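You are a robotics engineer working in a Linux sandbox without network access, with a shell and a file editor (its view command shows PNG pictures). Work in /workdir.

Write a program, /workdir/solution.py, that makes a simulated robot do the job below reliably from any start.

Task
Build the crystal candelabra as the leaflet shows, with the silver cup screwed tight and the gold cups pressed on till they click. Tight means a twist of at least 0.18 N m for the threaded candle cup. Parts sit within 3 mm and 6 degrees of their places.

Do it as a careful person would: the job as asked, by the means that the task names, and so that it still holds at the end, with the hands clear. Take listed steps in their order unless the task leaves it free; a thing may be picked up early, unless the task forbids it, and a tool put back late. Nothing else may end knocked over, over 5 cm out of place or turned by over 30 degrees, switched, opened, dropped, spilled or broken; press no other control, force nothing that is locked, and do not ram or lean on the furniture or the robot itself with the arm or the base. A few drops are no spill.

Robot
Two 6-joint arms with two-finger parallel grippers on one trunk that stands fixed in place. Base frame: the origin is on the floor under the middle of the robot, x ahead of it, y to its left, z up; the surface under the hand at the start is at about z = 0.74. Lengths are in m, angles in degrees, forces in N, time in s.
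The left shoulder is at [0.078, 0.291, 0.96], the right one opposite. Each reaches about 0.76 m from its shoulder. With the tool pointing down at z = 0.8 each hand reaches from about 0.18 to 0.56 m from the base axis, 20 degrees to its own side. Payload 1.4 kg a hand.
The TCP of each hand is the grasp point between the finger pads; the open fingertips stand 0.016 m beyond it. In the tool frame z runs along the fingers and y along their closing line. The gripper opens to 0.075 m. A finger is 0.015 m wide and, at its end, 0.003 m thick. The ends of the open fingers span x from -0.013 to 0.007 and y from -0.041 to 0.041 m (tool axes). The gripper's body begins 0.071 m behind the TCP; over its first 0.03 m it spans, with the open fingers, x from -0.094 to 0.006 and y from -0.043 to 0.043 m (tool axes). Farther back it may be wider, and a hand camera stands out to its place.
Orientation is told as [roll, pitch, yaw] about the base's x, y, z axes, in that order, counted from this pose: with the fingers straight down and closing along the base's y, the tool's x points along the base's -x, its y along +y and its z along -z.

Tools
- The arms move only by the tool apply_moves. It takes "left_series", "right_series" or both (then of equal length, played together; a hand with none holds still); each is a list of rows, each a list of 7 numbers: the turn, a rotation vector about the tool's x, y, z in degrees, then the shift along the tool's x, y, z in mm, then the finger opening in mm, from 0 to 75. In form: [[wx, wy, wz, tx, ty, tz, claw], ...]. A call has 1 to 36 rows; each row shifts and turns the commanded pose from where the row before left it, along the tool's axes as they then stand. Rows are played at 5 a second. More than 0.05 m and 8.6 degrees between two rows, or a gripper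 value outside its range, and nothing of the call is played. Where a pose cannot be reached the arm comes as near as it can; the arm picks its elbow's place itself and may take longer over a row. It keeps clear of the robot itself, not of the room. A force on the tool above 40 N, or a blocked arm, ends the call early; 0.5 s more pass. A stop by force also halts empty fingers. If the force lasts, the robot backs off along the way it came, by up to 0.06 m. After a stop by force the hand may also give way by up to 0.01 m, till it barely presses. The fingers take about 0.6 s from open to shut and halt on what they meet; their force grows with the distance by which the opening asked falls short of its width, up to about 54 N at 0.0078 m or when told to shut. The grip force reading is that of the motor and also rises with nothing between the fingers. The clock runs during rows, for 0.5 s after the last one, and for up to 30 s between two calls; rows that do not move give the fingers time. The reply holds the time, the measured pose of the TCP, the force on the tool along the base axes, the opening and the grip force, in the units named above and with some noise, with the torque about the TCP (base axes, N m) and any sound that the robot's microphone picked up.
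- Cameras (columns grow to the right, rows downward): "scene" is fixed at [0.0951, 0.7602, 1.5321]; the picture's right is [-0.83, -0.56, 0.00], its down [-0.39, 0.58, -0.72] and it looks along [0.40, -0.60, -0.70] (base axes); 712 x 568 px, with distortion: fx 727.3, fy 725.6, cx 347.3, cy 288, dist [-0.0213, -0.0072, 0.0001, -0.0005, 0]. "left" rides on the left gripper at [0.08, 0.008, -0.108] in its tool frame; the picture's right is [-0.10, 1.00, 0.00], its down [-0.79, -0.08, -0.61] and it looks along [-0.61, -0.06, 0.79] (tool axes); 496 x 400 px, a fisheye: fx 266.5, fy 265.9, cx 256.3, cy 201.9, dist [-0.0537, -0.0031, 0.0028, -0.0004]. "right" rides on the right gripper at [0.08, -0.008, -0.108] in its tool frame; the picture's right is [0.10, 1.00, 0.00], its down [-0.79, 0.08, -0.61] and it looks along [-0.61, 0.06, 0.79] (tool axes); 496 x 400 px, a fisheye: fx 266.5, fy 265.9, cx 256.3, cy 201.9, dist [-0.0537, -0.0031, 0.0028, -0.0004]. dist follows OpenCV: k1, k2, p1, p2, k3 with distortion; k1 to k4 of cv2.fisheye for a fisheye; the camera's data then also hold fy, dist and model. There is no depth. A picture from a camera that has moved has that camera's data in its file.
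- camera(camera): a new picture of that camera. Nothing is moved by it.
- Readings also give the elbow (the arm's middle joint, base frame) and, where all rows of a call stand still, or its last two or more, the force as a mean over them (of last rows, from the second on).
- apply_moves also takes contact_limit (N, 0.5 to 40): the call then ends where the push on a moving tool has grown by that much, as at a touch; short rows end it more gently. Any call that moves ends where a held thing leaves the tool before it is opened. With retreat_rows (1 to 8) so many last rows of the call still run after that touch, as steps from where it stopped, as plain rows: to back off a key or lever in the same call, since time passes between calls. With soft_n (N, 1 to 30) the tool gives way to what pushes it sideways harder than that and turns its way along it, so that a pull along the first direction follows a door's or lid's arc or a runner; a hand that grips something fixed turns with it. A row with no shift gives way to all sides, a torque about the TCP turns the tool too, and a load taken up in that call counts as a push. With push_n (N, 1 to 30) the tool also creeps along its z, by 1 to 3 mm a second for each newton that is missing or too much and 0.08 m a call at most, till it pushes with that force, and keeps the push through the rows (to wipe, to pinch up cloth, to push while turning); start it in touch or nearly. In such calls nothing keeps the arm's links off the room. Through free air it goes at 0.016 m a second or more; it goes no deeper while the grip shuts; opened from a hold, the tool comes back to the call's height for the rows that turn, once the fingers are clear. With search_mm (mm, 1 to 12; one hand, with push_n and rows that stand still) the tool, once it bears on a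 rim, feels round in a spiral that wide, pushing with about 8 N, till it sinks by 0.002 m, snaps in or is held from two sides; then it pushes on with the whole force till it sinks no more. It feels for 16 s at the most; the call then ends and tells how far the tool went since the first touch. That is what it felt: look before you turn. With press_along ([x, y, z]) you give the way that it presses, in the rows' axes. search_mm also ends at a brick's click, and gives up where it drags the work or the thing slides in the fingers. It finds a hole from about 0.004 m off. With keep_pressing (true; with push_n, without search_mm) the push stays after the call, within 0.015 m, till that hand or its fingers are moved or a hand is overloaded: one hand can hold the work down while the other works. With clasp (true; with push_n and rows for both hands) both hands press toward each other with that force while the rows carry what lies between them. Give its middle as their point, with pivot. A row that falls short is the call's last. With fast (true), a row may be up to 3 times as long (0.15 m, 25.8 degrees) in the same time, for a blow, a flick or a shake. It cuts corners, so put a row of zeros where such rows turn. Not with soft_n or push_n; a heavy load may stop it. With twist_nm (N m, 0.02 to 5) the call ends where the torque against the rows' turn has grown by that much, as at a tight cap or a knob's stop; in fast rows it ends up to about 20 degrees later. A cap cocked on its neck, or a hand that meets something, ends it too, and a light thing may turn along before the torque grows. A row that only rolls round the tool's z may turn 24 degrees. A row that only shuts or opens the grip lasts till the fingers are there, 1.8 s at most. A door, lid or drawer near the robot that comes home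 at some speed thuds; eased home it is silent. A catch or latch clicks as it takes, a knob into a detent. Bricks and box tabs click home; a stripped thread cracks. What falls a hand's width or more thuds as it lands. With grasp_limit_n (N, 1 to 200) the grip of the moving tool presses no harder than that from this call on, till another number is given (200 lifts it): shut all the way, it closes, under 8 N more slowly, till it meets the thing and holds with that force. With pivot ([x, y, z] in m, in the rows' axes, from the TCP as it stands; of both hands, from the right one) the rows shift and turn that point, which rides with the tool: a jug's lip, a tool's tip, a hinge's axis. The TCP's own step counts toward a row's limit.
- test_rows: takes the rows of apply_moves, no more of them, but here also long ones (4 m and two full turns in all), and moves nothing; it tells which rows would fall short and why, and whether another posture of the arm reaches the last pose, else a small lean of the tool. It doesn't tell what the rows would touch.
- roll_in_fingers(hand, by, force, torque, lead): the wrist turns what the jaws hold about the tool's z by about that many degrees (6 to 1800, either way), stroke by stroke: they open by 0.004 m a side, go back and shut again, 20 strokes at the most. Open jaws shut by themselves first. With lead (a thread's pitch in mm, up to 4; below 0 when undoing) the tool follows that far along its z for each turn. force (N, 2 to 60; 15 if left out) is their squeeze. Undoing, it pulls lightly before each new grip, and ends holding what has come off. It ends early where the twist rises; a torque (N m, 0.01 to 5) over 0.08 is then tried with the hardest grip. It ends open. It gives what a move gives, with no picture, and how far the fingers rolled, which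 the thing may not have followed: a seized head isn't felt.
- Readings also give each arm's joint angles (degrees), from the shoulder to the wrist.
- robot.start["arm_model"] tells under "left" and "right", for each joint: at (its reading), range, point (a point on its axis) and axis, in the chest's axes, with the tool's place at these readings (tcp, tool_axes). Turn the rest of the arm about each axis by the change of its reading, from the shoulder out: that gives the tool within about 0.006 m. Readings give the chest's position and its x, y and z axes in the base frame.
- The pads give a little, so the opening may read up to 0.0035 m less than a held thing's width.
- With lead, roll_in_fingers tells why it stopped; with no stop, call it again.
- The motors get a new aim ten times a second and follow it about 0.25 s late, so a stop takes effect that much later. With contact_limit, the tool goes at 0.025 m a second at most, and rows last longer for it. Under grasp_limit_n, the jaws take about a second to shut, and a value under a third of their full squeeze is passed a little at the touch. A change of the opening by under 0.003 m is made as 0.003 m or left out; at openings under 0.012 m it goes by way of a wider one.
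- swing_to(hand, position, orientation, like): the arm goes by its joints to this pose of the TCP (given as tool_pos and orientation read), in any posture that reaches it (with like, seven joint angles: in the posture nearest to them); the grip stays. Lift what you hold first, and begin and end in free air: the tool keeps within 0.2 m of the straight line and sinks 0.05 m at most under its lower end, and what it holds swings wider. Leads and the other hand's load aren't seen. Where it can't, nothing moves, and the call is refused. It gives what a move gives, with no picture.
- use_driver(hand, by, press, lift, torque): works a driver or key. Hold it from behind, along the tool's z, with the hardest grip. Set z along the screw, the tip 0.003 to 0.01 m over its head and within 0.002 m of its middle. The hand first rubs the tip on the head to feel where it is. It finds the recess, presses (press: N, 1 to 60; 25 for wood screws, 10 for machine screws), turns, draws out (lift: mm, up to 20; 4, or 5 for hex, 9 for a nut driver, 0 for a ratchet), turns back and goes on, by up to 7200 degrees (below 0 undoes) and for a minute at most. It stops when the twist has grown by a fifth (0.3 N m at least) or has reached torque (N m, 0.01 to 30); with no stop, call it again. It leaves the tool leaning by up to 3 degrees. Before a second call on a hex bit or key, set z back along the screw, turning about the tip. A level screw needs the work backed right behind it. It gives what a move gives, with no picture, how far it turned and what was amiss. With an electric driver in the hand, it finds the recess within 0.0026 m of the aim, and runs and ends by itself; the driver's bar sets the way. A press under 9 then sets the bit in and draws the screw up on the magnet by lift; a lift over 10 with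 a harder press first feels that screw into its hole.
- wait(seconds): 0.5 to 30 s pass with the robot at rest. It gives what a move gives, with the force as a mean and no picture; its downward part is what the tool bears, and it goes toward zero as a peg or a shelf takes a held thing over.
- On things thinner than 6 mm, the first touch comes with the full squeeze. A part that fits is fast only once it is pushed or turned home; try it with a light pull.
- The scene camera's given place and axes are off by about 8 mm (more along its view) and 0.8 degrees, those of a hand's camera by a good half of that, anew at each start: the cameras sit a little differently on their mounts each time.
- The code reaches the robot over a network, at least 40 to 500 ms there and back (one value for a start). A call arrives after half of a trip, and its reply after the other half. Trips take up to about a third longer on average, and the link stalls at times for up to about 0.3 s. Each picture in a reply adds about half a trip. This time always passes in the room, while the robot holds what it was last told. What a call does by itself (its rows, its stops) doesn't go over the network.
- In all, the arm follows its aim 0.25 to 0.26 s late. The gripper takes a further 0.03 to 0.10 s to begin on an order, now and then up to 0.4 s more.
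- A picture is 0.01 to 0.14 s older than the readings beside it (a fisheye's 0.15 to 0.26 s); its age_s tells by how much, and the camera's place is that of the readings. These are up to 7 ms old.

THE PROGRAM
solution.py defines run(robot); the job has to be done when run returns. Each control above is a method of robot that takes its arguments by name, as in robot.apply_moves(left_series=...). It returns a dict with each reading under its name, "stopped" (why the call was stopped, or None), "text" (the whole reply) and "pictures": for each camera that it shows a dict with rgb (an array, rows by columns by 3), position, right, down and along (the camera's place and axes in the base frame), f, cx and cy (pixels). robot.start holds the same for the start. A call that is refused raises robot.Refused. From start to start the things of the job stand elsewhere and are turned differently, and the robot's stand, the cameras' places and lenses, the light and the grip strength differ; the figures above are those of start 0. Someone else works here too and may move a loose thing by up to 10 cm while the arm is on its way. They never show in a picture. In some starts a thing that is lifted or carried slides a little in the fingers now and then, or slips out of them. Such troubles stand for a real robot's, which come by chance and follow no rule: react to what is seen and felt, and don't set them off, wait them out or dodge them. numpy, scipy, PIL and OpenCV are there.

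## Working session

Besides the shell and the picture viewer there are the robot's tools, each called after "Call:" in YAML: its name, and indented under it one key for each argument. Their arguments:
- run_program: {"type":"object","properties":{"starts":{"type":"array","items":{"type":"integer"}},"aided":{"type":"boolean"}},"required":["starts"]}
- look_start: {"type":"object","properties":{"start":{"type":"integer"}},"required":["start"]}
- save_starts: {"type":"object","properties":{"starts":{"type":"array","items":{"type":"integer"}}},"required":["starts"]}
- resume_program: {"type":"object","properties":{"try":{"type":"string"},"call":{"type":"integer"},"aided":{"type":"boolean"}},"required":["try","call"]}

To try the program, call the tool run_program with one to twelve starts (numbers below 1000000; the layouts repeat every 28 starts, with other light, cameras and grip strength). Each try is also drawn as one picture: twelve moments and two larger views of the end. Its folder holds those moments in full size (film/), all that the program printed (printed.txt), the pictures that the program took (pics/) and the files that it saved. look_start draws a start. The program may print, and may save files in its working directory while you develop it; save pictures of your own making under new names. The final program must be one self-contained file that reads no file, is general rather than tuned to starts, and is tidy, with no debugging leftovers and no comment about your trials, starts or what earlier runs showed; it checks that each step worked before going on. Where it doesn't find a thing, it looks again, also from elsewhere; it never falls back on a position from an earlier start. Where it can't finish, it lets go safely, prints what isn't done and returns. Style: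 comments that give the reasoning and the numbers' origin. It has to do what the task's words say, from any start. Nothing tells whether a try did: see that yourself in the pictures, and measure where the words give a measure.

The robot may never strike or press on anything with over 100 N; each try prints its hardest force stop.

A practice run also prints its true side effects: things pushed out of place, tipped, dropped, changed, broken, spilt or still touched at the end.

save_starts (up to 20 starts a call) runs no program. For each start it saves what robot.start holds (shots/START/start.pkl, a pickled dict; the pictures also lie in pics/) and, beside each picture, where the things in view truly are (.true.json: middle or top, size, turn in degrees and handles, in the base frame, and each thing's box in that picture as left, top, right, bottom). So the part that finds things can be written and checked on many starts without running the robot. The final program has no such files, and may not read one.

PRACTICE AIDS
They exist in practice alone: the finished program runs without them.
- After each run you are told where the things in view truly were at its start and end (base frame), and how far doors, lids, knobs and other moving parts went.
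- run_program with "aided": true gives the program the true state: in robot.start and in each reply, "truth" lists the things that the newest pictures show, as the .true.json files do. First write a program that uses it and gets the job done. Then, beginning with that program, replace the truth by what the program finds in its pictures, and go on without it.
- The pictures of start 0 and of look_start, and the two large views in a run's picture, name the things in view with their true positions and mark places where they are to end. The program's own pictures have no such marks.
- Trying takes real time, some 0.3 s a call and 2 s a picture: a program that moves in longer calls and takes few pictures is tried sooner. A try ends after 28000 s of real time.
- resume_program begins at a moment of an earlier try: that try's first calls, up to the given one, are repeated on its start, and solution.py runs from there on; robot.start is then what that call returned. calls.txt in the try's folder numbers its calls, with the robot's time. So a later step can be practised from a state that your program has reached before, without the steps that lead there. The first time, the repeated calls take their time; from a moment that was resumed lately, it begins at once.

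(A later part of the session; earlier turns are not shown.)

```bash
''','''        if not (there and close):  # from far away the place is told no better than it is known
            guess.set(0 * guess.state)
'''),
('''        gone = [part for part in self.parts if part.shape in TALL and not part.built and self.confirm(part, pictures, 200) is False]
''','''        tall = [part for part in self.parts if part.shape in TALL and not part.built]
        gone = [part for part in tall if self.confirm(part, pictures, 200) is False]
'''),
('''        """Put lost things where the chart shows them; `rests` maps the shapes to their tilts. Returns the spots in doubt.

        All shapes compete for each spot, the best fit first. What is then still missing gets a second
        round on the rest of the chart.
''','''        """Put lost things where the chart shows them; returns the spots in doubt, with their merits.

        `rests` maps the shapes to their tilts, and `rise` is how far the table's height may be off. All shapes
        compete for each spot, the best fit first. What is then still missing gets a second round on the rest.
'''),
('''        pictures = self.look_at(spot)
        for part in [part for part in self.parts if not part.host and not part.built and norm((part.middle - spot)[:2]) < 0.12]:
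            if self.confirm(part, pictures) is False:
                self.miss(part)
        self.seek(pictures)
        for part in [part for part in self.lost if part.home and norm((part.home[0].p - spot)[:2]) < 0.15]:
            last, taken = part.pose, any(overlap(Body(part.shape, part.home[0]), other) for other in self.others(part.home[1]))
            self.regain(part, *part.home)
            if not (there := not taken and self.confirm(part, pictures)):
                self.lose(part)
                part.pose, part.home = last, part.home if there is None else None
        for part in [part for part in self.parts if part.host and not part.built and norm((part.middle - spot)[:2]) < 0.12]:
            if self.confirm(part, pictures) is False:
                self.miss(part)
''','''        def check(borne):
            near = [part for part in self.parts if not part.built and norm((part.middle - spot)[:2]) < 0.12]
            for part in near:
                if bool(part.host) == borne and self.confirm(part, pictures) is False:
                    self.miss(part)

        pictures = self.look_at(spot)
        check(borne=False)
        self.seek(pictures)
        for part in [part for part in self.lost if part.home and norm((part.home[0].p - spot)[:2]) < 0.15]:
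            self.try_home(part, pictures)
        check(borne=True)  # only now is it known where the candles' block stands

    def try_home(self, part, pictures):
        """See whether a lost part is just where it was last at rest."""
        (pose, host), last = part.home, part.pose
        taken = any(overlap(Body(part.shape, pose), other) for other in self.others(host))
        self.regain(part, pose, host)
        if not (there := not taken and self.confirm(part, pictures)):
            self.lose(part)
            part.pose, part.home = last, part.home if there is None else None
'''),
('''    def nooks(self):
''','''    def nooks(self):
        """Spots beside the large things, behind which a small one may hide."""
'''),
('''def likeliest(doubts):
''','''def likeliest(doubts):
    """The three best of some spots with merits."""
'''),
("Pose(np.eye(3), np.zeros(3)).turned","placed(0 * UP).turned"),
("Pose(np.eye(3), hole * MM)","placed(hole * MM)"),
('''    def miss(self, part):
''','''    def miss(self, part):
        """Count a part as lost because it does not show where it was."""
'''),
('''        """Calibrate both arms on pictures of the whole table, and find the kit in them."""
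''','''        """Calibrate both arms on pictures of the whole table and find the kit in them; returns spots to look at."""
        self.parts, self.lost = [], []
'''),
('''        moved = [part.middle for part in self.mind_tall(pictures[-8:])]  # the chart goes by the majority of the pictures
        self.restock(moved + doubts + self.nooks(), bool(self.veils()))
''','''        # The chart goes by the majority of the pictures, so what has been moved of late shows only in the last ones.
        return [part.middle for part in self.mind_tall(pictures[-8:])] + doubts + self.nooks()
'''))
edit('64_handle.py',
('''def spun(angles):
    return Pose(about(2, angles), np.zeros(3))


''',''),
('''SPARE_SPOTS =''','''SPARE = 12 * MM  # by how much the fingers open to let a part go: 6 mm a side clears it in spite of the arm's errors
# Places on the mat where a part may be set down.
SPARE_SPOTS ='''),
('''put.grip.width + 12 * MM)
''','''put.grip.width + SPARE)
'''),
('''                    clear[live] = np.minimum(clear[live], hand.gap(Body(body.shape, body.pose[live]), 9 * MM + margin) - margin)
''','''                    gaps = hand.gap(Body(body.shape, body.pose[live]), 9 * MM + margin) - margin
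                    clear[live] = np.minimum(clear[live], gaps)
'''),
('''        arm.claw, lookout = reach.opening, reach.way + UP * 60 * MM
        for offset in [lookout, reach.way][not arm.has_room(arm.joints(tool(lookout)), self.obstacles(), 8 * MM):]:
''','''        # The first look is from higher up, where the hand would not meet a thing that has been moved.
        arm.claw, lookout = reach.opening, reach.way + UP * 60 * MM
        roomy = arm.has_room(arm.joints(tool(lookout)), self.obstacles(), 8 * MM)
        for offset in [lookout] * bool(roomy) + [reach.way]:
'''),
('''        for share in np.linspace(0, 1, 1 +''','''        # On a slope the hand comes down while the fingers close, so that the lower one skims the table.
        for share in np.linspace(0, 1, 1 +'''),
('''            raise (Trouble if reach.grip.square else Surprise)(f"the fingers shut to {arm.gap / MM:.1f} mm on the {part}")
''','''            failure = Trouble if reach.grip.square else Surprise
            raise failure(f"the fingers shut to {arm.gap / MM:.1f} mm on the {part}")
'''),
('''        if not (-4 * MM < arm.gap''','''        # The opening reads up to 3.5 mm less than the part's width; in a pinch any part of it will do.
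        if not (-4 * MM < arm.gap'''),
('''        arm.set_claw(min(arm.gap + 12 * MM, 75 * MM))
''','''        arm.set_claw(min(arm.gap + SPARE, WIDE_OPEN))
'''),
('''        room[reach] = np.log(np.maximum(arm.clearance(q[reach].reshape(-1, 6), obstacles), 1e-4) / 1e-4).reshape(-1, 4).sum(1)
''','''        clear = arm.clearance(q[reach].reshape(-1, 6), obstacles).reshape(-1, 4)
        room[reach] = np.log(np.maximum(clear / (0.1 * MM), 1)).sum(1)  # the narrowest places count most
'''),
('''    def hand_over(self, giver, puts):
        """Pass the held part to the other hand, which takes it with the grip of one of `puts`."""
        taker, part, random = giver.other, giver.held, self.random
        options = meetings(giver, giver.in_hand.inv(), giver.gap, puts, 2.2 * MM)[:60]
''','''    def meeting_place(self, giver, puts):
        """How the other hand can best take over: the giver's posture, the new grip, and its pose on the part."""
        taker, part, random, count = giver.other, giver.held, self.random, 40000
        options = meetings(giver, giver.in_hand.inv(), giver.gap, puts, 2.2 * MM)[:60]
'''),
('''        count = 40000
        which, place = random.integers(len(options), size=count), random.uniform([0.3, -0.25, 0.84], [0.52, 0.25, 1.08], (count, 3))
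        tools = Pose(attitude((-SIDE[taker.hand] * 50 + random.normal(0, 40, count)) * DEG, random.uniform(0, 120, count) * DEG,
                              random.uniform(-120, 120, count) * DEG), place)
        qs = (taker.joints(tools), taker.joints(tools.shifted(-tools.axis * 32 * MM)),
              giver.joints(tools @ Pose.stack([tool for _, _, tool in options])[which].inv() @ giver.in_hand.inv()))
        cost = (np.array([cost for cost, _, _ in options])[which] + 2 * strain(taker, qs[0]) + 2 * strain(taker, qs[1])
                + strain(giver, qs[2]) + 4 * place[:, 2] + 0.1 * np.nan_to_num(qs[0][:, 4:] ** 2 + qs[2][:, 4:] ** 2).sum(1)
                + 0.5 * np.nan_to_num(norm((qs[2] - giver.q) * JOINT_LEVERS)))
        for built in self.parts:
            cost += 0.2 * built.built * (norm(place[:, :2] - built.middle[:2]) < 0.09)
        obstacles, order = self.obstacles(), np.argsort(cost)[:min(800, np.isfinite(cost).sum())]
        clear = np.minimum(taker.clearance(qs[1][order], obstacles), giver.clearance(qs[2][order], obstacles, cargo=giver.cargo))
        for k in order[clear > 25 * MM]:
            links = Obstacles([body.dots() for body in giver.bodies(qs[2][k])[4:]])
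            if taker.clearance(np.array([qs[0][k], qs[1][k]]), links).min() > 20 * MM:
                break
        else:
            raise Trouble(f"no place to hand the {part} over")
        _, grip, local = options[which[k]]
        self.travel(giver, qs[2][k])
        taker.claw, tool = grip.width + 12 * MM, part.pose @ local
        self.travel(taker, taker.joints(tool.shifted(-tool.axis * 32 * MM)))
''','''        costs, grips, on_part = zip(*options)
        which = random.integers(len(options), size=count)
        place = random.uniform([0.3, -0.25, 0.84], [0.52, 0.25, 1.08], (count, 3))
        heading, (lean, bank) = random.normal(-SIDE[taker.hand] * 50, 40, count), random.uniform(0, 120, (2, count))
        tools = Pose(attitude(heading * DEG, lean * DEG, (2 * bank - 120) * DEG), place)
        takes, nears = taker.joints(tools), taker.joints(tools.shifted(-tools.axis * RUN_UP))
        gives = giver.joints(tools @ Pose.stack(on_part)[which].inv() @ giver.in_hand.inv())
        cost = (np.array(costs)[which] + 2 * strain(taker, takes) + 2 * strain(taker, nears) + strain(giver, gives)
                + 4 * place[:, 2] + 0.1 * np.nan_to_num(takes[:, 4:] ** 2 + gives[:, 4:] ** 2).sum(1)
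                + 0.5 * np.nan_to_num(norm((gives - giver.q) * JOINT_LEVERS)))
        for built in self.parts:  # nor should it fall on the work
            cost += 0.2 * built.built * (norm(place[:, :2] - built.middle[:2]) < 0.09)
        obstacles, order = self.obstacles(), np.argsort(cost)[:min(800, np.isfinite(cost).sum())]
        clear = np.minimum(taker.clearance(nears[order], obstacles),
                           giver.clearance(gives[order], obstacles, cargo=giver.cargo))
        for k in order[clear > 25 * MM]:
            links = Obstacles([body.dots() for body in giver.bodies(gives[k])[4:]])
            if taker.clearance(np.array([takes[k], nears[k]]), links).min() > 20 * MM:
                return gives[k], grips[which[k]], on_part[which[k]]
        raise Trouble(f"no place to hand the {part} over")

    def hand_over(self, giver, puts):
        """Pass the held part to the other hand, which takes it with the grip of one of `puts`."""
        taker, part = giver.other, giver.held
        posture, grip, local = self.meeting_place(giver, puts)
        self.travel(giver, posture)
        taker.claw, tool = grip.width + SPARE, part.pose @ local
        self.travel(taker, taker.joints(tool.shifted(-tool.axis * RUN_UP)))
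'''),
("tool.shifted(-tool.axis * 16 * MM)","tool.shifted(-tool.axis * RUN_UP / 2)"),
("for back in np.array([0, 8, 18, 32]) * MM:","for back in np.array([0, 0.25, 0.55, 1]) * RUN_UP:"),
('''# Places on the mat''','''RUN_UP = 32 * MM  # from how far the second hand comes onto a part: twice what the fingertips stand beyond the TCP
# Places on the mat'''),
('''        shoulder = np.hypot(SPARE_SPOTS[:, 0] - 0.06, np.abs(SPARE_SPOTS[:, 1]) - 0.3)
        return (4 * np.maximum(1 - room / (50 * MM), 0) ** 2 + ((shoulder - 0.38) / 0.12) ** 2
''','''        return (4 * np.maximum(1 - room / (50 * MM), 0) ** 2 + ((from_shoulder(SPARE_SPOTS) - 0.38) / 0.12) ** 2
'''),
('''            rests = [resting(part.shape, tilt * DEG, 0) @ spun(spin) for tilt in tilts for spin in (SPINS if tilt else [0])]
        spots, cost = (SPARE_SPOTS, self.spot_costs(arm)) if site is None else (np.array([site * [1, 1, 0]]), np.zeros(1))
''','''            rests = [resting(part.shape, tilt * DEG, 0) @ spun(spin)
                     for tilt in tilts for spin in (SPINS if tilt else [0])]
        spots, cost = (SPARE_SPOTS, self.spot_costs(arm)) if site is None else (site[None] * [1, 1, 0], np.zeros(1))
'''),
("min(arm.gap + 12 * MM, 75 * MM))\n        lift","min(arm.gap + SPARE, WIDE_OPEN))\n        lift"),
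('''        cost = cost[which] + (lift / (4 * MM)) ** 2 + 0.5 * np.nan_to_num(norm((arm.joints(tools) - arm.q) * JOINT_LEVERS))
''','''        trip = np.nan_to_num(norm((arm.joints(tools) - arm.q) * JOINT_LEVERS))
        cost = cost[which] + (lift / (4 * MM)) ** 2 + 0.5 * trip  # by `lift` it would have to fall
'''),
('''            cost[some] += crowding(self.obstacles(more=self.ghost).gap(Body(part.shape, poses[some]), 20 * MM) - 11 * MM)
''','''            gaps = self.obstacles(more=self.ghost).gap(Body(part.shape, poses[some]), 20 * MM)
            cost[some] += crowding(gaps - 11 * MM)
'''),
('''        if not best and site is None and askew < 60:
            return self.set_down(arm, askew=askew + 20)  # it sits awry in the fingers: just an edge is to touch the table
''','''        if not best and site is None and askew < 60:  # it sits awry in the fingers, so just an edge is to touch
            return self.set_down(arm, askew=askew + 20)
'''))
edit('66_seat.py',
('''    costs = {grip: grip.cost + 0.5 * ((grip.pitch - pitch) / spread) ** 2 for grip in grips_of(body.shape) if grip.seats}
''','''    grips = [grip for grip in grips_of(body.shape) if grip.seats]
    costs = {grip: grip.cost + 0.5 * ((grip.pitch - pitch) / spread) ** 2 for grip in grips}
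'''),
('''        """The cheapest way to bring one of these parts to a target: cost, reach, and the other hand's ways if it takes over."""''',
 '''        """The cheapest way to bring one of these parts to a target, or None.

        That is its cost, the reach for the part and, if the other hand is to take over, that one's ways to put it.
        """'''),
('''                    plans += [(reach.cost + cost + HANDOVER, reach, puts[arm.other])
                              for cost, _, _ in meetings(arm, reach.grip.tool, reach.grip.width, puts[arm.other][:40], 3.8 * MM)[:1]]
''','''                    # The hands are given more room than they need, since a grip never comes out just as planned.
                    found = meetings(arm, reach.grip.tool, reach.grip.width, puts[arm.other][:40], 3.8 * MM)
                    plans += [(reach.cost + cost + HANDOVER, reach, puts[arm.other]) for cost, _, _ in found[:1]]
'''),
('''        for aside in (0 * along, 0 * along, 2.5 * along, -2.5 * along, 1.2 * np.cross(along, UP), 1.2 * np.cross(UP, along)):
''','''        across = np.cross(along, UP)
        for aside in (0 * along, 0 * along, 2.5 * along, -2.5 * along, 1.2 * across, -1.2 * across):
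'''),
('''        arm, tools = max(((arm, stroke_range(arm, cup, obstacles)) for arm in self.arms.values()), key=lambda c: len(c[1].p))
''','''        ranges = [(arm, stroke_range(arm, cup, obstacles)) for arm in self.arms.values()]
        arm, tools = max(ranges, key=lambda choice: len(choice[1].p))
'''),
('''                    print("   twist", arm.reading("ft_torque")[2], at, count, cup.place[2], jlag(arm)[5])
''',''),
('''        print("   screwed", score, off / MM)
        cup.host, cup.built, cup.place = seat.host, True, seat.place + UP * np.clip(off[2], 0, 4 * MM) * (off[2] > 2.5 * MM)
        if off[2] > 2.5 * MM:
            raise Trouble''','''        cup.host, cup.built, cup.place = seat.host, True, seat.place
        if off[2] > 2.5 * MM:  # two turns short, which is more than the cameras can be wrong by
            cup.place = seat.place + UP * min(off[2], 4 * MM)
            raise Trouble'''),
("        score, off = self.locate(cup, seat, self.view_build(cup.middle))\n","        _, off = self.locate(cup, seat, self.view_build(cup.middle))\n"),
('''FROM_ABOVE = square_grip(HOLDS[SILVER_CUP][0], 0, (-2, 2), 0.0)
''','''FROM_ABOVE = square_grip(HOLDS[SILVER_CUP][0], 0, (-2, 2), 0.0)  # the grip in which it is turned
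OFF_CUP = FROM_ABOVE.width + 14 * MM  # the opening at which the fingers swing back round it
'''),
("arm.claw = 43 * MM","arm.claw = OFF_CUP"),
("            arm.set_claw(43 * MM)\n            turn_to","            arm.set_claw(OFF_CUP)\n            turn_to"),
("arm.set_claw(43 * MM)\n                        return","arm.set_claw(OFF_CUP)\n                        return"),
("obstacles, 43 * MM)","obstacles, OFF_CUP)"),
('''HANDOVER = 1.5  # its cost''','''HANDOVER = 1.5  # what it costs to pass a part to the other hand'''),
('''        arm.set_claw(0, grasp_limit_n=45)
''','''        arm.set_claw(0, grasp_limit_n=45)  # so that the pads do not slide under that push
'''),
('''        ok[ok] = arm.clearance(q[ok], self.obstacles(arm), arm.gap + 6 * MM) > 2.5 * MM
''','''        ok[ok] = arm.clearance(q[ok], self.obstacles(arm), arm.gap + SPARE / 2) > 2.5 * MM
'''),
('''            if self.lower(arm, depth, 6 * MM) > 4 * MM:
''','''            if self.lower(arm, depth, 6 * MM) > 4 * MM:  # more than friction leaves of a move: it rests on something
'''),
('''        if swinging and guesses[1].score < 0.25 and not again:
''','''        # What is where it should be scores 0.3 or more, and what is not there at all 0.12 at most.
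        if swinging and guesses[1].score < 0.25 and not again:
'''))
edit('70_build.py',
('''         *[(shape, 0, (0, 0, z), ROD_TOP) for shape, z in ((LARGE_BALL, 26), (RING, 60), (LARGE_BALL, 74), (CROSS_ARM, 108))],
''','''         (LARGE_BALL, 0, (0, 0, 26), ROD_TOP), (RING, 0, (0, 0, 60), ROD_TOP), (LARGE_BALL, 0, (0, 0, 74), ROD_TOP),
         (CROSS_ARM, 0, (0, 0, 108), ROD_TOP),
'''),
('''(0, 0, 13), 35)]


# What''','''(0, 0, 13), 35)]
# What'''),
("MISHAPS = (Trouble, ValueError, IndexError, cv2.error)","MISHAPS = (Trouble, ValueError, LookupError, ArithmeticError, cv2.error)"),
("Pose(np.eye(3), np.array(place) * MM)","placed(np.array(place) * MM)"),
("Pose(np.eye(3), np.r_[foot.pose.p[:2], TABLE])","placed(np.r_[foot.pose.p[:2], TABLE])"),
('''        """The site where least is in the way. The silver cup can be screwed on only within 0.4 m of an arm's first axis."""
''','''        """The site in front of the chest where least is in the way."""
'''),
('''        sites = sites[np.hypot(sites[:, 0] - 0.06, np.abs(sites[:, 1]) - 0.3) < 0.395]
        ghost = ghost_at(np.zeros(3))
        base, whole = (cKDTree(np.concatenate([body.dots()[:, :2] for body in bodies])) for bodies in (ghost[:1], ghost))
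        # For each kind of thing: what it has to be clear of, from and to which distance (mm) that matters, and how much.
        needs = {FOOT: (base, 0, 1, 0), LARGE_BALL: (base, 10, 30, 1), RING: (base, 10, 30, 1), CROSS_ARM: (base, 10, 30, 3),
                 EMPTY_BLOCK: (whole, 10, 50, 20), CANDLE_BLOCK: (whole, 10, 110, 20), None: (whole, 10, 50, 20)}
''','''        sites = sites[from_shoulder(sites) < 0.395]  # farther out no hand can point straight down at the silver cup
        outlines = [body.dots()[:, :2] for body in ghost_at(np.zeros(3))]
        base, whole = cKDTree(outlines[0]), cKDTree(np.concatenate(outlines))
        # For each kind of thing: what it has to be clear of, from and to which distance (mm) that matters, and how
        # much. What is used early has only the foot to fear; what stays where it is must leave room for the hands.
        needs = {FOOT: (base, 0, 1, 0), LARGE_BALL: (base, 10, 30, 1), RING: (base, 10, 30, 1),
                 CROSS_ARM: (base, 10, 30, 3), EMPTY_BLOCK: (whole, 10, 50, 20), CANDLE_BLOCK: (whole, 10, 110, 20),
                 None: (whole, 10, 50, 20)}
'''),
('''        now, then = (self.easiest(part, self.obstacles(but=self.loose(FOOT), more=more)) for more in ([], self.ghost[:last]))
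''','''        now, then = (self.easiest(part, self.obstacles(but=self.loose(FOOT), more=self.ghost[:k])) for k in (0, last))
'''),
("arm.set_claw(arm.width + 12 * MM)","arm.set_claw(arm.width + SPARE)"),
("arm.width or 0) + 12 * MM, 75 * MM))","arm.width or 0) + SPARE, WIDE_OPEN))"),
('''    def do_step(self, step):
''','''    def do_step(self, step):
        """Do one step of the leaflet; it counts as done only once it has been seen, heard or felt to be."""
'''),
('''    def assemble(self):
        for _ in range(2):
''','''    def assemble(self):
        """Find the kit, work through the leaflet, and mend what the last look shows to be amiss."""
        spots = self.insist(self.survey, tries=2)
        self.insist(lambda: self.restock(spots, thorough=bool(self.veils())), tries=3)
        for _ in range(2):
'''),
('''    def withdraw(self):
''','''    def withdraw(self):
        """Set down whatever is still held, and take both hands clear of the work."""
'''),
('''    for stage in (lambda: (builder.survey(), builder.assemble()), builder.withdraw):
''','''    for stage in (builder.assemble, lambda: builder.insist(builder.withdraw, tries=3)):
'''),
('''    print("Not done: " + ", ".join(f"{count} x {name}" for name, count in undone.items()) if undone else "The candelabra is built.")
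''','''    if undone:
        print("Not done:", ", ".join(f"{count} x {name}" for name, count in undone.items()))
    else:
        print("The candelabra is built.")
'''))
edit('x_dev.py',
("    out=_fit(guesses,pictures,others,**kw)\n","    _fit(guesses,pictures,others,**kw);out=np.zeros((len(pictures),6))\n"),
("def jlag(a)","def angle_between(a,b): return np.arctan2(norm(np.cross(a,b)),(a*b).sum(-1))\ndef jlag(a)"),
("wrap_method(Surveyor,'survey',None,lambda s,r:(checkpoint(s,'00'),print(","wrap_method(Builder,'choose_site',lambda s:(checkpoint(s,'00'),print("),
("if CK: Builder.survey=lambda s:restore(s,pickle.load(open(CK,'rb')))","if CK: Builder.survey=lambda s:restore(s,pickle.load(open(CK,'rb'))) or []"),
("builtins.print('_'*2000)","builtins.print(' '*2000)"))
P
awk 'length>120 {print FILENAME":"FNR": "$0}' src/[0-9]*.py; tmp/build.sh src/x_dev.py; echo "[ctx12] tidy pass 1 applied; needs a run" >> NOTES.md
```

```text
(no output)
```

```bash
cd /workdir; ls src tmp; wc -l src/*; cat tmp/build.sh; cat tmp/CK
```

```text
src:
00_head.py
10_kin.py
20_cam.py
30_shapes.py
32_parts.py
40_fit.py
45_calib.py
47_chart.py
50_motion.py
55_grips.py
60_rig.py
62_survey.py
64_handle.py
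66_seat.py
70_build.py
x_base.py
x_dev.py

tmp:
CK
REST
a.png
a0.png
a14.png
b.png
bl.py
body.py
body2.py
bodydata.pkl
build.sh
c.py
c1.py
c1.txt
c2.txt
cal0.pkl
cal1.pkl
cal14.pkl
camm.py
ch.py
ch2.py
chk.py
ck.py
ck_foot.pkl
ck_ring.pkl
dbg.py
e10.py
e11.py
e12.py
e13.py
e14.py
e15.py
e2.py
e3.py
e4.py
e5.py
e6.py
e7.py
e8.py
e9.py
e_elbow.py
e_reach.py
e_rest.py
ed.py
errm.py
f1.py
fake.py
fing.pkl
g0.png
g1.py
g10.py
g11.py
g12.png
g16.png
g2.py
g20.png
g24.png
g3.py
g4.png
g4.py
g5.py
g6.py
g7.py
g8.png
g8.py
g9.pkl
g9.py
gold17.pkl
h1.py
h1_039_start7.pkl
h2.py
h3.pkl
h3.py
h4.py
h5.py
h6.py
h7.py
h8.npy
h8.py
i1.py
i1a.txt
i1b.txt
i2.py
i3.py
i4.py
i5.py
i6.py
kin0.py
lay.py
lg.sh
lib.py
mos.py
p1.py
pl.py
poses.py
prof.py
rng.py
s0.log
s1.log
s1.txt
s2.txt
sfm.py
shapefit.py
sheet.py
sitemap.py
st1.py
stock.py
sv.py
t.py
t1.py
t12.py
t13.py
t14.py
t2.py
t3.py
t4.py
tk.py
top.py
view.py
views.pkl
vox0.npy
vox75.npy
world0.pkl
world0.py
worlds
    23 src/00_head.py
   293 src/10_kin.py
    68 src/20_cam.py
   181 src/30_shapes.py
    75 src/32_parts.py
   175 src/40_fit.py
   115 src/45_calib.py
   160 src/47_chart.py
   272 src/50_motion.py
   196 src/55_grips.py
   154 src/60_rig.py
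   229 src/62_survey.py
   269 src/64_handle.py
   344 src/66_seat.py
   252 src/70_build.py
    78 src/x_base.py
   132 src/x_dev.py
  3016 total
#!/bin/bash
# build.sh [extra files...]: solution.py = numbered modules + extras
cd /workdir && cat src/[0-9]*.py "$@" > solution.py && python3 -c "compile(open('solution.py').read(),'s','exec')"
```

```bash
cd /workdir; cat src/00_head.py src/10_kin.py src/20_cam.py
```

```text
"""Builds the crystal candelabra of the leaflet with both arms and their hand cameras.

1. Both hands photograph the table. The points that the pictures share calibrate the arms, whose readings are
   some degrees off, and the parts are found by fitting their known shapes to the pictures' edges.
2. The foot is stood on a site where both hands can work on it.
3. Each part is taken, passed to the other hand if only that can seat it, lined up over its seat under the eyes
   of both cameras, lowered, and looked at again once it is let go. The silver cup is screwed down until the
   twist is reached, and each gold cup is pressed until its click is heard.
4. A step that fails is begun anew, after a search for whatever has slipped or has been moved.

The classes build on each other: Rig (arms and known things), Surveyor, Handler, Fitter, Builder.
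"""
import collections
import functools
import math

import cv2
import numpy as np
from scipy import ndimage
from scipy.sparse.csgraph import dijkstra
from scipy.spatial import ConvexHull, cKDTree
from scipy.spatial.distance import cdist
from scipy.spatial.transform import Rotation
# ======================================================================================
# Small helpers. Lengths are metres and angles radians unless a name says otherwise.
# ======================================================================================

MM = 0.001
DEG = math.pi / 180
TABLE = 0.74
UP = np.array([0.0, 0.0, 1.0])
HANDS = ("left", "right")
SIDE = {"left": 1.0, "right": -1.0}
OTHER = {"left": "right", "right": "left"}


class Trouble(Exception):
    """A step did not work out; the caller may look again and retry."""


class Surprise(Trouble):
    """A thing is not where it was thought to be; the way that was tried is not at fault."""


class Slip(Surprise):
    """A part has left the fingers."""


class NoWay(Trouble):
    """An arm cannot get to a posture; nothing has moved."""


def norm(v):
    return np.linalg.norm(v, axis=-1)


def unit(v):
    return v / np.maximum(norm(v), 1e-12)[..., None]


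def grid(*axes):
    return np.stack(np.meshgrid(*axes, indexing="ij"), -1)


def flat(angle):
    """The level unit vector with this heading."""
    return np.stack([np.cos(angle), np.sin(angle), np.zeros_like(angle)], -1)


def about(axis, angle):
    """Rotation matrices about the coordinate axis 0, 1 or 2."""
    c, s = np.cos(angle), np.sin(angle)
    i, j = (axis + 1) % 3, (axis + 2) % 3
    R = np.zeros(np.shape(angle) + (3, 3))
    R[..., axis, axis] = 1
    R[..., i, i], R[..., i, j], R[..., j, i], R[..., j, j] = c, -s, s, c
    return R


def turn(rotvec):
    return Rotation.from_rotvec(rotvec).as_matrix()


def rotvec(R):
    return Rotation.from_matrix(R).as_rotvec()


def skew(v):
    """The matrix of the cross product with v."""
    return np.cross(np.eye(3), v[..., None, :])


def swing(a, b):
    """The smallest rotation that takes the unit vector a to b."""
    axis = np.cross(a, b)
    return turn(unit(axis) * math.atan2(norm(axis), a @ b))


def attitude(heading, lean, bank=0.0):
    """Tool axes: fingers leaning from straight down toward a heading, banked about them."""
    return about(2, heading) @ about(1, math.pi - np.asarray(lean)) @ about(2, bank)


def apply(R, v):
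    return (R @ np.asarray(v, float)[..., None])[..., 0]


class Pose:
    """One rigid placement or a stack of them: axes R (as columns) and origin p."""

    def __init__(self, R, p):
        self.R, self.p = np.asarray(R, float), np.asarray(p, float)

    def __matmul__(self, other):
        if isinstance(other, Pose):
            return Pose(self.R @ other.R, self.p + apply(self.R, other.p))
        return self.p + (np.asarray(other) @ self.R.T if self.R.ndim == 2 else apply(self.R, other))

    def __getitem__(self, index):
        count = np.broadcast_shapes(self.R.shape[:-2], self.p.shape[:-1])
        return Pose(np.broadcast_to(self.R, count + (3, 3))[index], np.broadcast_to(self.p, count + (3,))[index])

    @staticmethod
    def stack(poses):
        return Pose([pose.R for pose in poses], [pose.p for pose in poses])

    def inv(self):
        back = self.R.swapaxes(-1, -2)
        return Pose(back, -apply(back, self.p))

    def local(self, points):
        """The points in this pose's own frame."""
        return (points - self.p) @ self.R if self.R.ndim == 2 else apply(self.R.swapaxes(-1, -2), points - self.p)

    def shifted(self, shift):
        return Pose(self.R, self.p + shift)

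    def turned(self, R, pivot):
        return Pose(R @ self.R, pivot + apply(R, self.p - pivot))

    def minus(self, other):
        """The turn and the shift (base axes) that lead from the other pose to this one."""
        return np.r_[rotvec(self.R @ other.R.T), self.p - other.p]

    def plus(self, move):
        return Pose(turn(move[..., :3]) @ self.R, self.p + move[..., 3:])

    @property
    def axis(self):
        return self.R[..., 2]


def spun(angles):
    """Turns about a thing's own axis."""
    return Pose(about(2, angles), np.zeros(3))


def placed(place):
    return Pose(np.eye(3), place)


# ======================================================================================
# The arms. The link lengths are those of robot.start["arm_model"], turned back to the
# posture with the upper arm upright and the forearm and fingers pointing ahead; the six
# angles here count from that posture, with the same signs for both arms.
# ======================================================================================

LINKS = np.array([[0, 0, 0], [0.02, 0, 0], [0, 0, 0.264], [0.245, 0, 0.06], [0.074, 0, 0], [0, 0, 0]])
JOINT_AXES = (2, 1, 1, 1, 2, 0)
TOOL_AXES = np.array([[0.0, 0, 1], [0, 1, 0], [-1, 0, 0]])
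WRIST = np.array([-0.044, 0, -0.1663])  # where the last two joint axes cross, in the tool frame
# The joints' ranges as the controller keeps them: 2 degrees inside the stated ones.
LOWEST = np.array([-148, -88, -88, -88, -88, -118]) * DEG
HIGHEST = np.array([148, 118, 85, 88, 88, 118]) * DEG
# The controller keeps the readings within that range; the joints' own stops go by the true angles, which are
# known to about this much.
DOUBT = 2 * DEG
# From here on the elbow is within 2 mm of full stretch, where the force reading runs wild.
STRETCHED = -66 * DEG
# How stiffly the joints follow their command (N m per rad), from their lag under a known weight.
STIFFNESS = np.array([400, 400, 450, 14, 12, 10])
NO_LOAD = np.zeros(6)  # a load is a force on the hand (base axes) and the point where it acts (tool frame)
# Rough mass (kg) and its middle for the links from the upper arm on. They only shape the sag,
# whose size the calibration finds.
LINK_MASSES = ((1.5, (0, 0, 0.13)), (1.0, (0.125, 0, 0.05)), (0.45, (0.055, 0, 0.04)),
               (0.4, (0.035, 0, 0)), (0.65, (0.065, 0, 0)))


def stated_base(hand):
    """The arm's first axis, at the height of its shoulder."""
    return Pose(np.eye(3), [0.06, 0.3 * SIDE[hand], 0.96])


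def from_shoulder(points):
    """The level distance of points from the nearer arm's first axis."""
    x, y, _ = stated_base("left").p
    return np.hypot(points[..., 0] - x, np.abs(points[..., 1]) - y)


def link_frames(base, q):
    """Origins (..., 6, 3) and axes (..., 6, 3, 3) of the links at joint angles q (..., 6)."""
    R, p = base.R, base.p + np.zeros(q.shape[:-1] + (3,))
    origins, axes = [], []
    for k in range(6):
        p = p + R @ LINKS[k]
        R = R @ about(JOINT_AXES[k], q[..., k])
        origins.append(p)
        axes.append(R)
    return np.stack(origins, -2), np.stack(axes, -3)


def forward(base, q):
    """The tool's pose at joint angles q."""
    origins, axes = link_frames(base, q)
    R = axes[..., 5, :, :] @ TOOL_AXES
    return Pose(R, origins[..., 5, :] - R @ WRIST)


def inverse(base, tool):
    """Joint angles (elbow up) for one or many tool poses; NaN where out of reach."""
    w = base.local(tool.p + tool.R @ WRIST)
    yaw = np.arctan2(w[..., 1], w[..., 0])
    L = about(2, -yaw) @ base.R.T @ tool.R @ TOOL_AXES.T
    pitch = np.arctan2(-L[..., 2, 0], L[..., 0, 0])
    x = np.hypot(w[..., 0], w[..., 1]) - LINKS[1, 0] - LINKS[4, 0] * np.cos(pitch)
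    z = w[..., 2] + LINKS[4, 0] * np.sin(pitch)
    upper, fore, far = LINKS[2, 2], norm(LINKS[3]), np.hypot(x, z)
    with np.errstate(invalid="ignore"):
        lift = np.arctan2(x, z) - np.arccos((upper**2 + far**2 - fore**2) / (2 * upper * far))
        elbow = math.pi - np.arccos((upper**2 + fore**2 - far**2) / (2 * upper * fore))
    elbow = elbow - math.atan2(LINKS[3, 0], LINKS[3, 2])
    return np.stack([yaw, lift, elbow, pitch - lift - elbow, np.arcsin(np.clip(L[..., 1, 0], -1, 1)),
                     np.arctan2(-L[..., 1, 2], L[..., 1, 1])], -1)


def joint_axes(axes):
    return np.stack([axes[..., k, :, JOINT_AXES[k]] for k in range(6)], -2)


def gravity_torque(base, q):
    origins, axes = link_frames(base, q)
    along, torque = joint_axes(axes), np.zeros(q.shape)
    for k, (mass, middle) in enumerate(LINK_MASSES, 1):
        lever = (origins[..., k, :] + axes[..., k, :, :] @ middle)[..., None, :] - origins[..., :k + 1, :]
        torque[..., :k + 1] += (along[..., :k + 1, :] * np.cross(lever, -9.81 * mass * UP)).sum(-1)
    return torque


def load_torque(base, q, load):
    origins, axes = link_frames(base, q)
    lever = (forward(base, q) @ load[3:])[..., None, :] - origins
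    return (joint_axes(axes) * np.cross(lever, load[:3])).sum(-1)


def camera_mount(hand):
    """The camera's stated place in the tool frame (axes: right, down, along)."""
    s = SIDE[hand]
    along, right = unit(np.array([-0.609, -0.0597 * s, 0.791])), np.array([-0.0975 * s, 0.9952, 0])
    down = unit(np.cross(along, right))
    return Pose(np.stack([np.cross(down, along), down, along], 1), [0.08, 0.008 * s, -0.108])


class ArmModel:
    """Where an arm truly is for its readings.

    The joints read with an offset and give under the arm's weight, the camera sits off its mount
    and the arm off its stand. `errors` holds 6 offsets, 6 sags (rad per N m), the mount's turn
    and shift, and the stand's turn and shift.
    """

    # Their usual values and their scatter: the task gives 2 to 6 degrees at the fingertips, nearly all of it from
    # the three soft wrist joints, and some 5 mm and half a degree for a camera.
    USUAL = np.r_[np.zeros(6), np.array([0, 0.035, 0.04, 0.3, 0.8, 0]) * DEG, np.zeros(6),
                  0, -1.15 * DEG, 0, 4 * MM, 0, -5.5 * MM]
    SCATTER = np.r_[np.array([0.5, 0.5, 0.5, 2, 2, 3]) * DEG, np.array([1e-3, 0.01, 0.01, 0.05, 0.2, 1e-3]) * DEG,
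                    [0.3 * DEG] * 3, 6 * MM, 2.5 * MM, 6 * MM, [0.3 * DEG] * 3, [5 * MM] * 3]

    def __init__(self, hand):
        self.hand, self.stated = hand, stated_base(hand)
        self.set(self.USUAL.copy())

    def set(self, errors):
        mount = camera_mount(self.hand)
        self.errors = errors
        self.mount = Pose(turn(errors[12:15]) @ mount.R, mount.p + errors[15:18])
        self.base = Pose(turn(errors[18:21]), self.stated.p + errors[21:24])

    def torque(self, q, load):
        return gravity_torque(self.base, q) + load_torque(self.base, q, load)

    def true_joints(self, read, torque):
        return read + self.errors[:6] + self.errors[6:12] * torque

    def read_joints(self, true, load):
        read = true - self.errors[:6]
        return read - self.errors[6:12] * self.torque(read, load)

    def camera(self, read, torque):
        return forward(self.base, self.true_joints(read, torque)) @ self.mount

    def camera_slopes(self, read, torque):
        """How the camera turns and shifts (6 rows, base axes) with each of the errors."""
        origins, axes = link_frames(self.base, self.true_joints(read, torque))
        along, tool, eye = joint_axes(axes), axes[5] @ TOOL_AXES, self.camera(read, torque).p
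        joints = np.c_[along, np.cross(along, eye - origins)].T
        zero, one = np.zeros((3, 3)), np.eye(3)
        return np.c_[joints, joints * torque, np.r_[tool, zero], np.r_[zero, tool],
                     np.r_[one, -skew(eye - self.base.p)], np.r_[zero, one]]

    def slack(self, q):
        """How far the true angles q are from the nearest joint stop; negative when out of reach."""
        read, true = (np.minimum(angles - LOWEST, HIGHEST - angles).min(-1) for angles in (q - self.errors[:6], q))
        # Near full stretch a millimetre takes twice as much of the elbow's angle as elsewhere, or more.
        return np.nan_to_num(np.minimum.reduce([read, true - DOUBT, (q[..., 2] - STRETCHED) / 2]), nan=-1.0)


# ======================================================================================
# Pictures, and the calibration of both arms from them
# ======================================================================================

class Picture:
    """One picture of a hand camera with the camera's true place; `others` are the bodies of the other arm."""

    def __init__(self, data, model, gap, others=(), load=NO_LOAD):
        self.model, self.hand, self.others = model, model.hand, list(others)
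        self.rgb = np.asarray(data["rgb"], np.uint8)
        self.focal = np.array([data["f"], data["fy"]])
        self.middle = np.array([data["cx"], data["cy"]])
        self.bend = np.r_[np.asarray(data["dist"], float)[::-1], 1.0]
        axes = np.array([data["right"], data["down"], data["along"]]).T
        told = Pose(turn(rotvec(axes)), data["position"])
        self.read = inverse(model.stated, told @ camera_mount(self.hand).inv())
        self.torque = model.torque(self.read, load)
        self.place()
        self.free = self.off_gripper(gap)

    def edges(self):
        return EdgeMap(self.rgb)

    def off_gripper(self, gap):
        """The pixels that show neither the hand's own gripper nor the black rim of the fisheye."""
        lit = cv2.blur(self.rgb.max(2), (3, 3)) > 14
        rows, columns = np.indices(lit.shape)
        centre = np.hypot(columns - self.middle[0], rows - self.middle[1]) < 0.9 * self.focal[0]
        free = cv2.erode((lit | centre).astype(np.uint8), np.ones((9, 9), np.uint8), borderValue=0)
        return self.blank(free, gripper(self.hand, self.tool, gap)[:3])

    def blank(self, mask, bodies):
        """Clear the pixels of a mask that show these bodies, and three more all round."""
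        for body in bodies:
            for solid in body.shape.solids:
                local = self.camera.local(body.pose @ solid.creases[0])
                if len(local := local[local[:, 2] > 0]):
                    outline = cv2.convexHull((self.pixels(local) * 4).astype(np.int32))
                    cv2.fillConvexPoly(mask, outline, 0, shift=2)
                    cv2.polylines(mask, [outline], True, 0, 6, shift=2)
        return mask

    def place(self, nudge=np.zeros(6)):
        """Place the camera by the arm's model, nudged by a small turn and shift."""
        camera = self.model.camera(self.read, self.torque)
        self.camera = Pose(turn(nudge[:3]) @ camera.R, camera.p + nudge[3:])
        self.tool = self.camera @ self.model.mount.inv()

    def pixels(self, local):
        """Pixels of points given in the camera's own axes (OpenCV's fisheye model)."""
        off = np.hypot(local[..., 0], local[..., 1])
        theta = np.arctan2(off, local[..., 2])
        reach = theta * np.polyval(self.bend, np.minimum(theta, 1.4) ** 2) / np.maximum(off, 1e-9)
        return self.middle + self.focal * local[..., :2] * reach[..., None]

    def project(self, points):
        return self.pixels(self.camera.local(points))

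    def local_rays(self, pixels):
        """The lines of sight through pixels, in the camera's own axes."""
        xy = (pixels - self.middle) / self.focal
        theta = reach = np.maximum(norm(xy), 1e-9)
        for _ in range(8):
            theta = reach / np.polyval(self.bend, theta**2)
        return np.concatenate([xy * (np.sin(theta) / reach)[..., None], np.cos(theta)[..., None]], -1)
```

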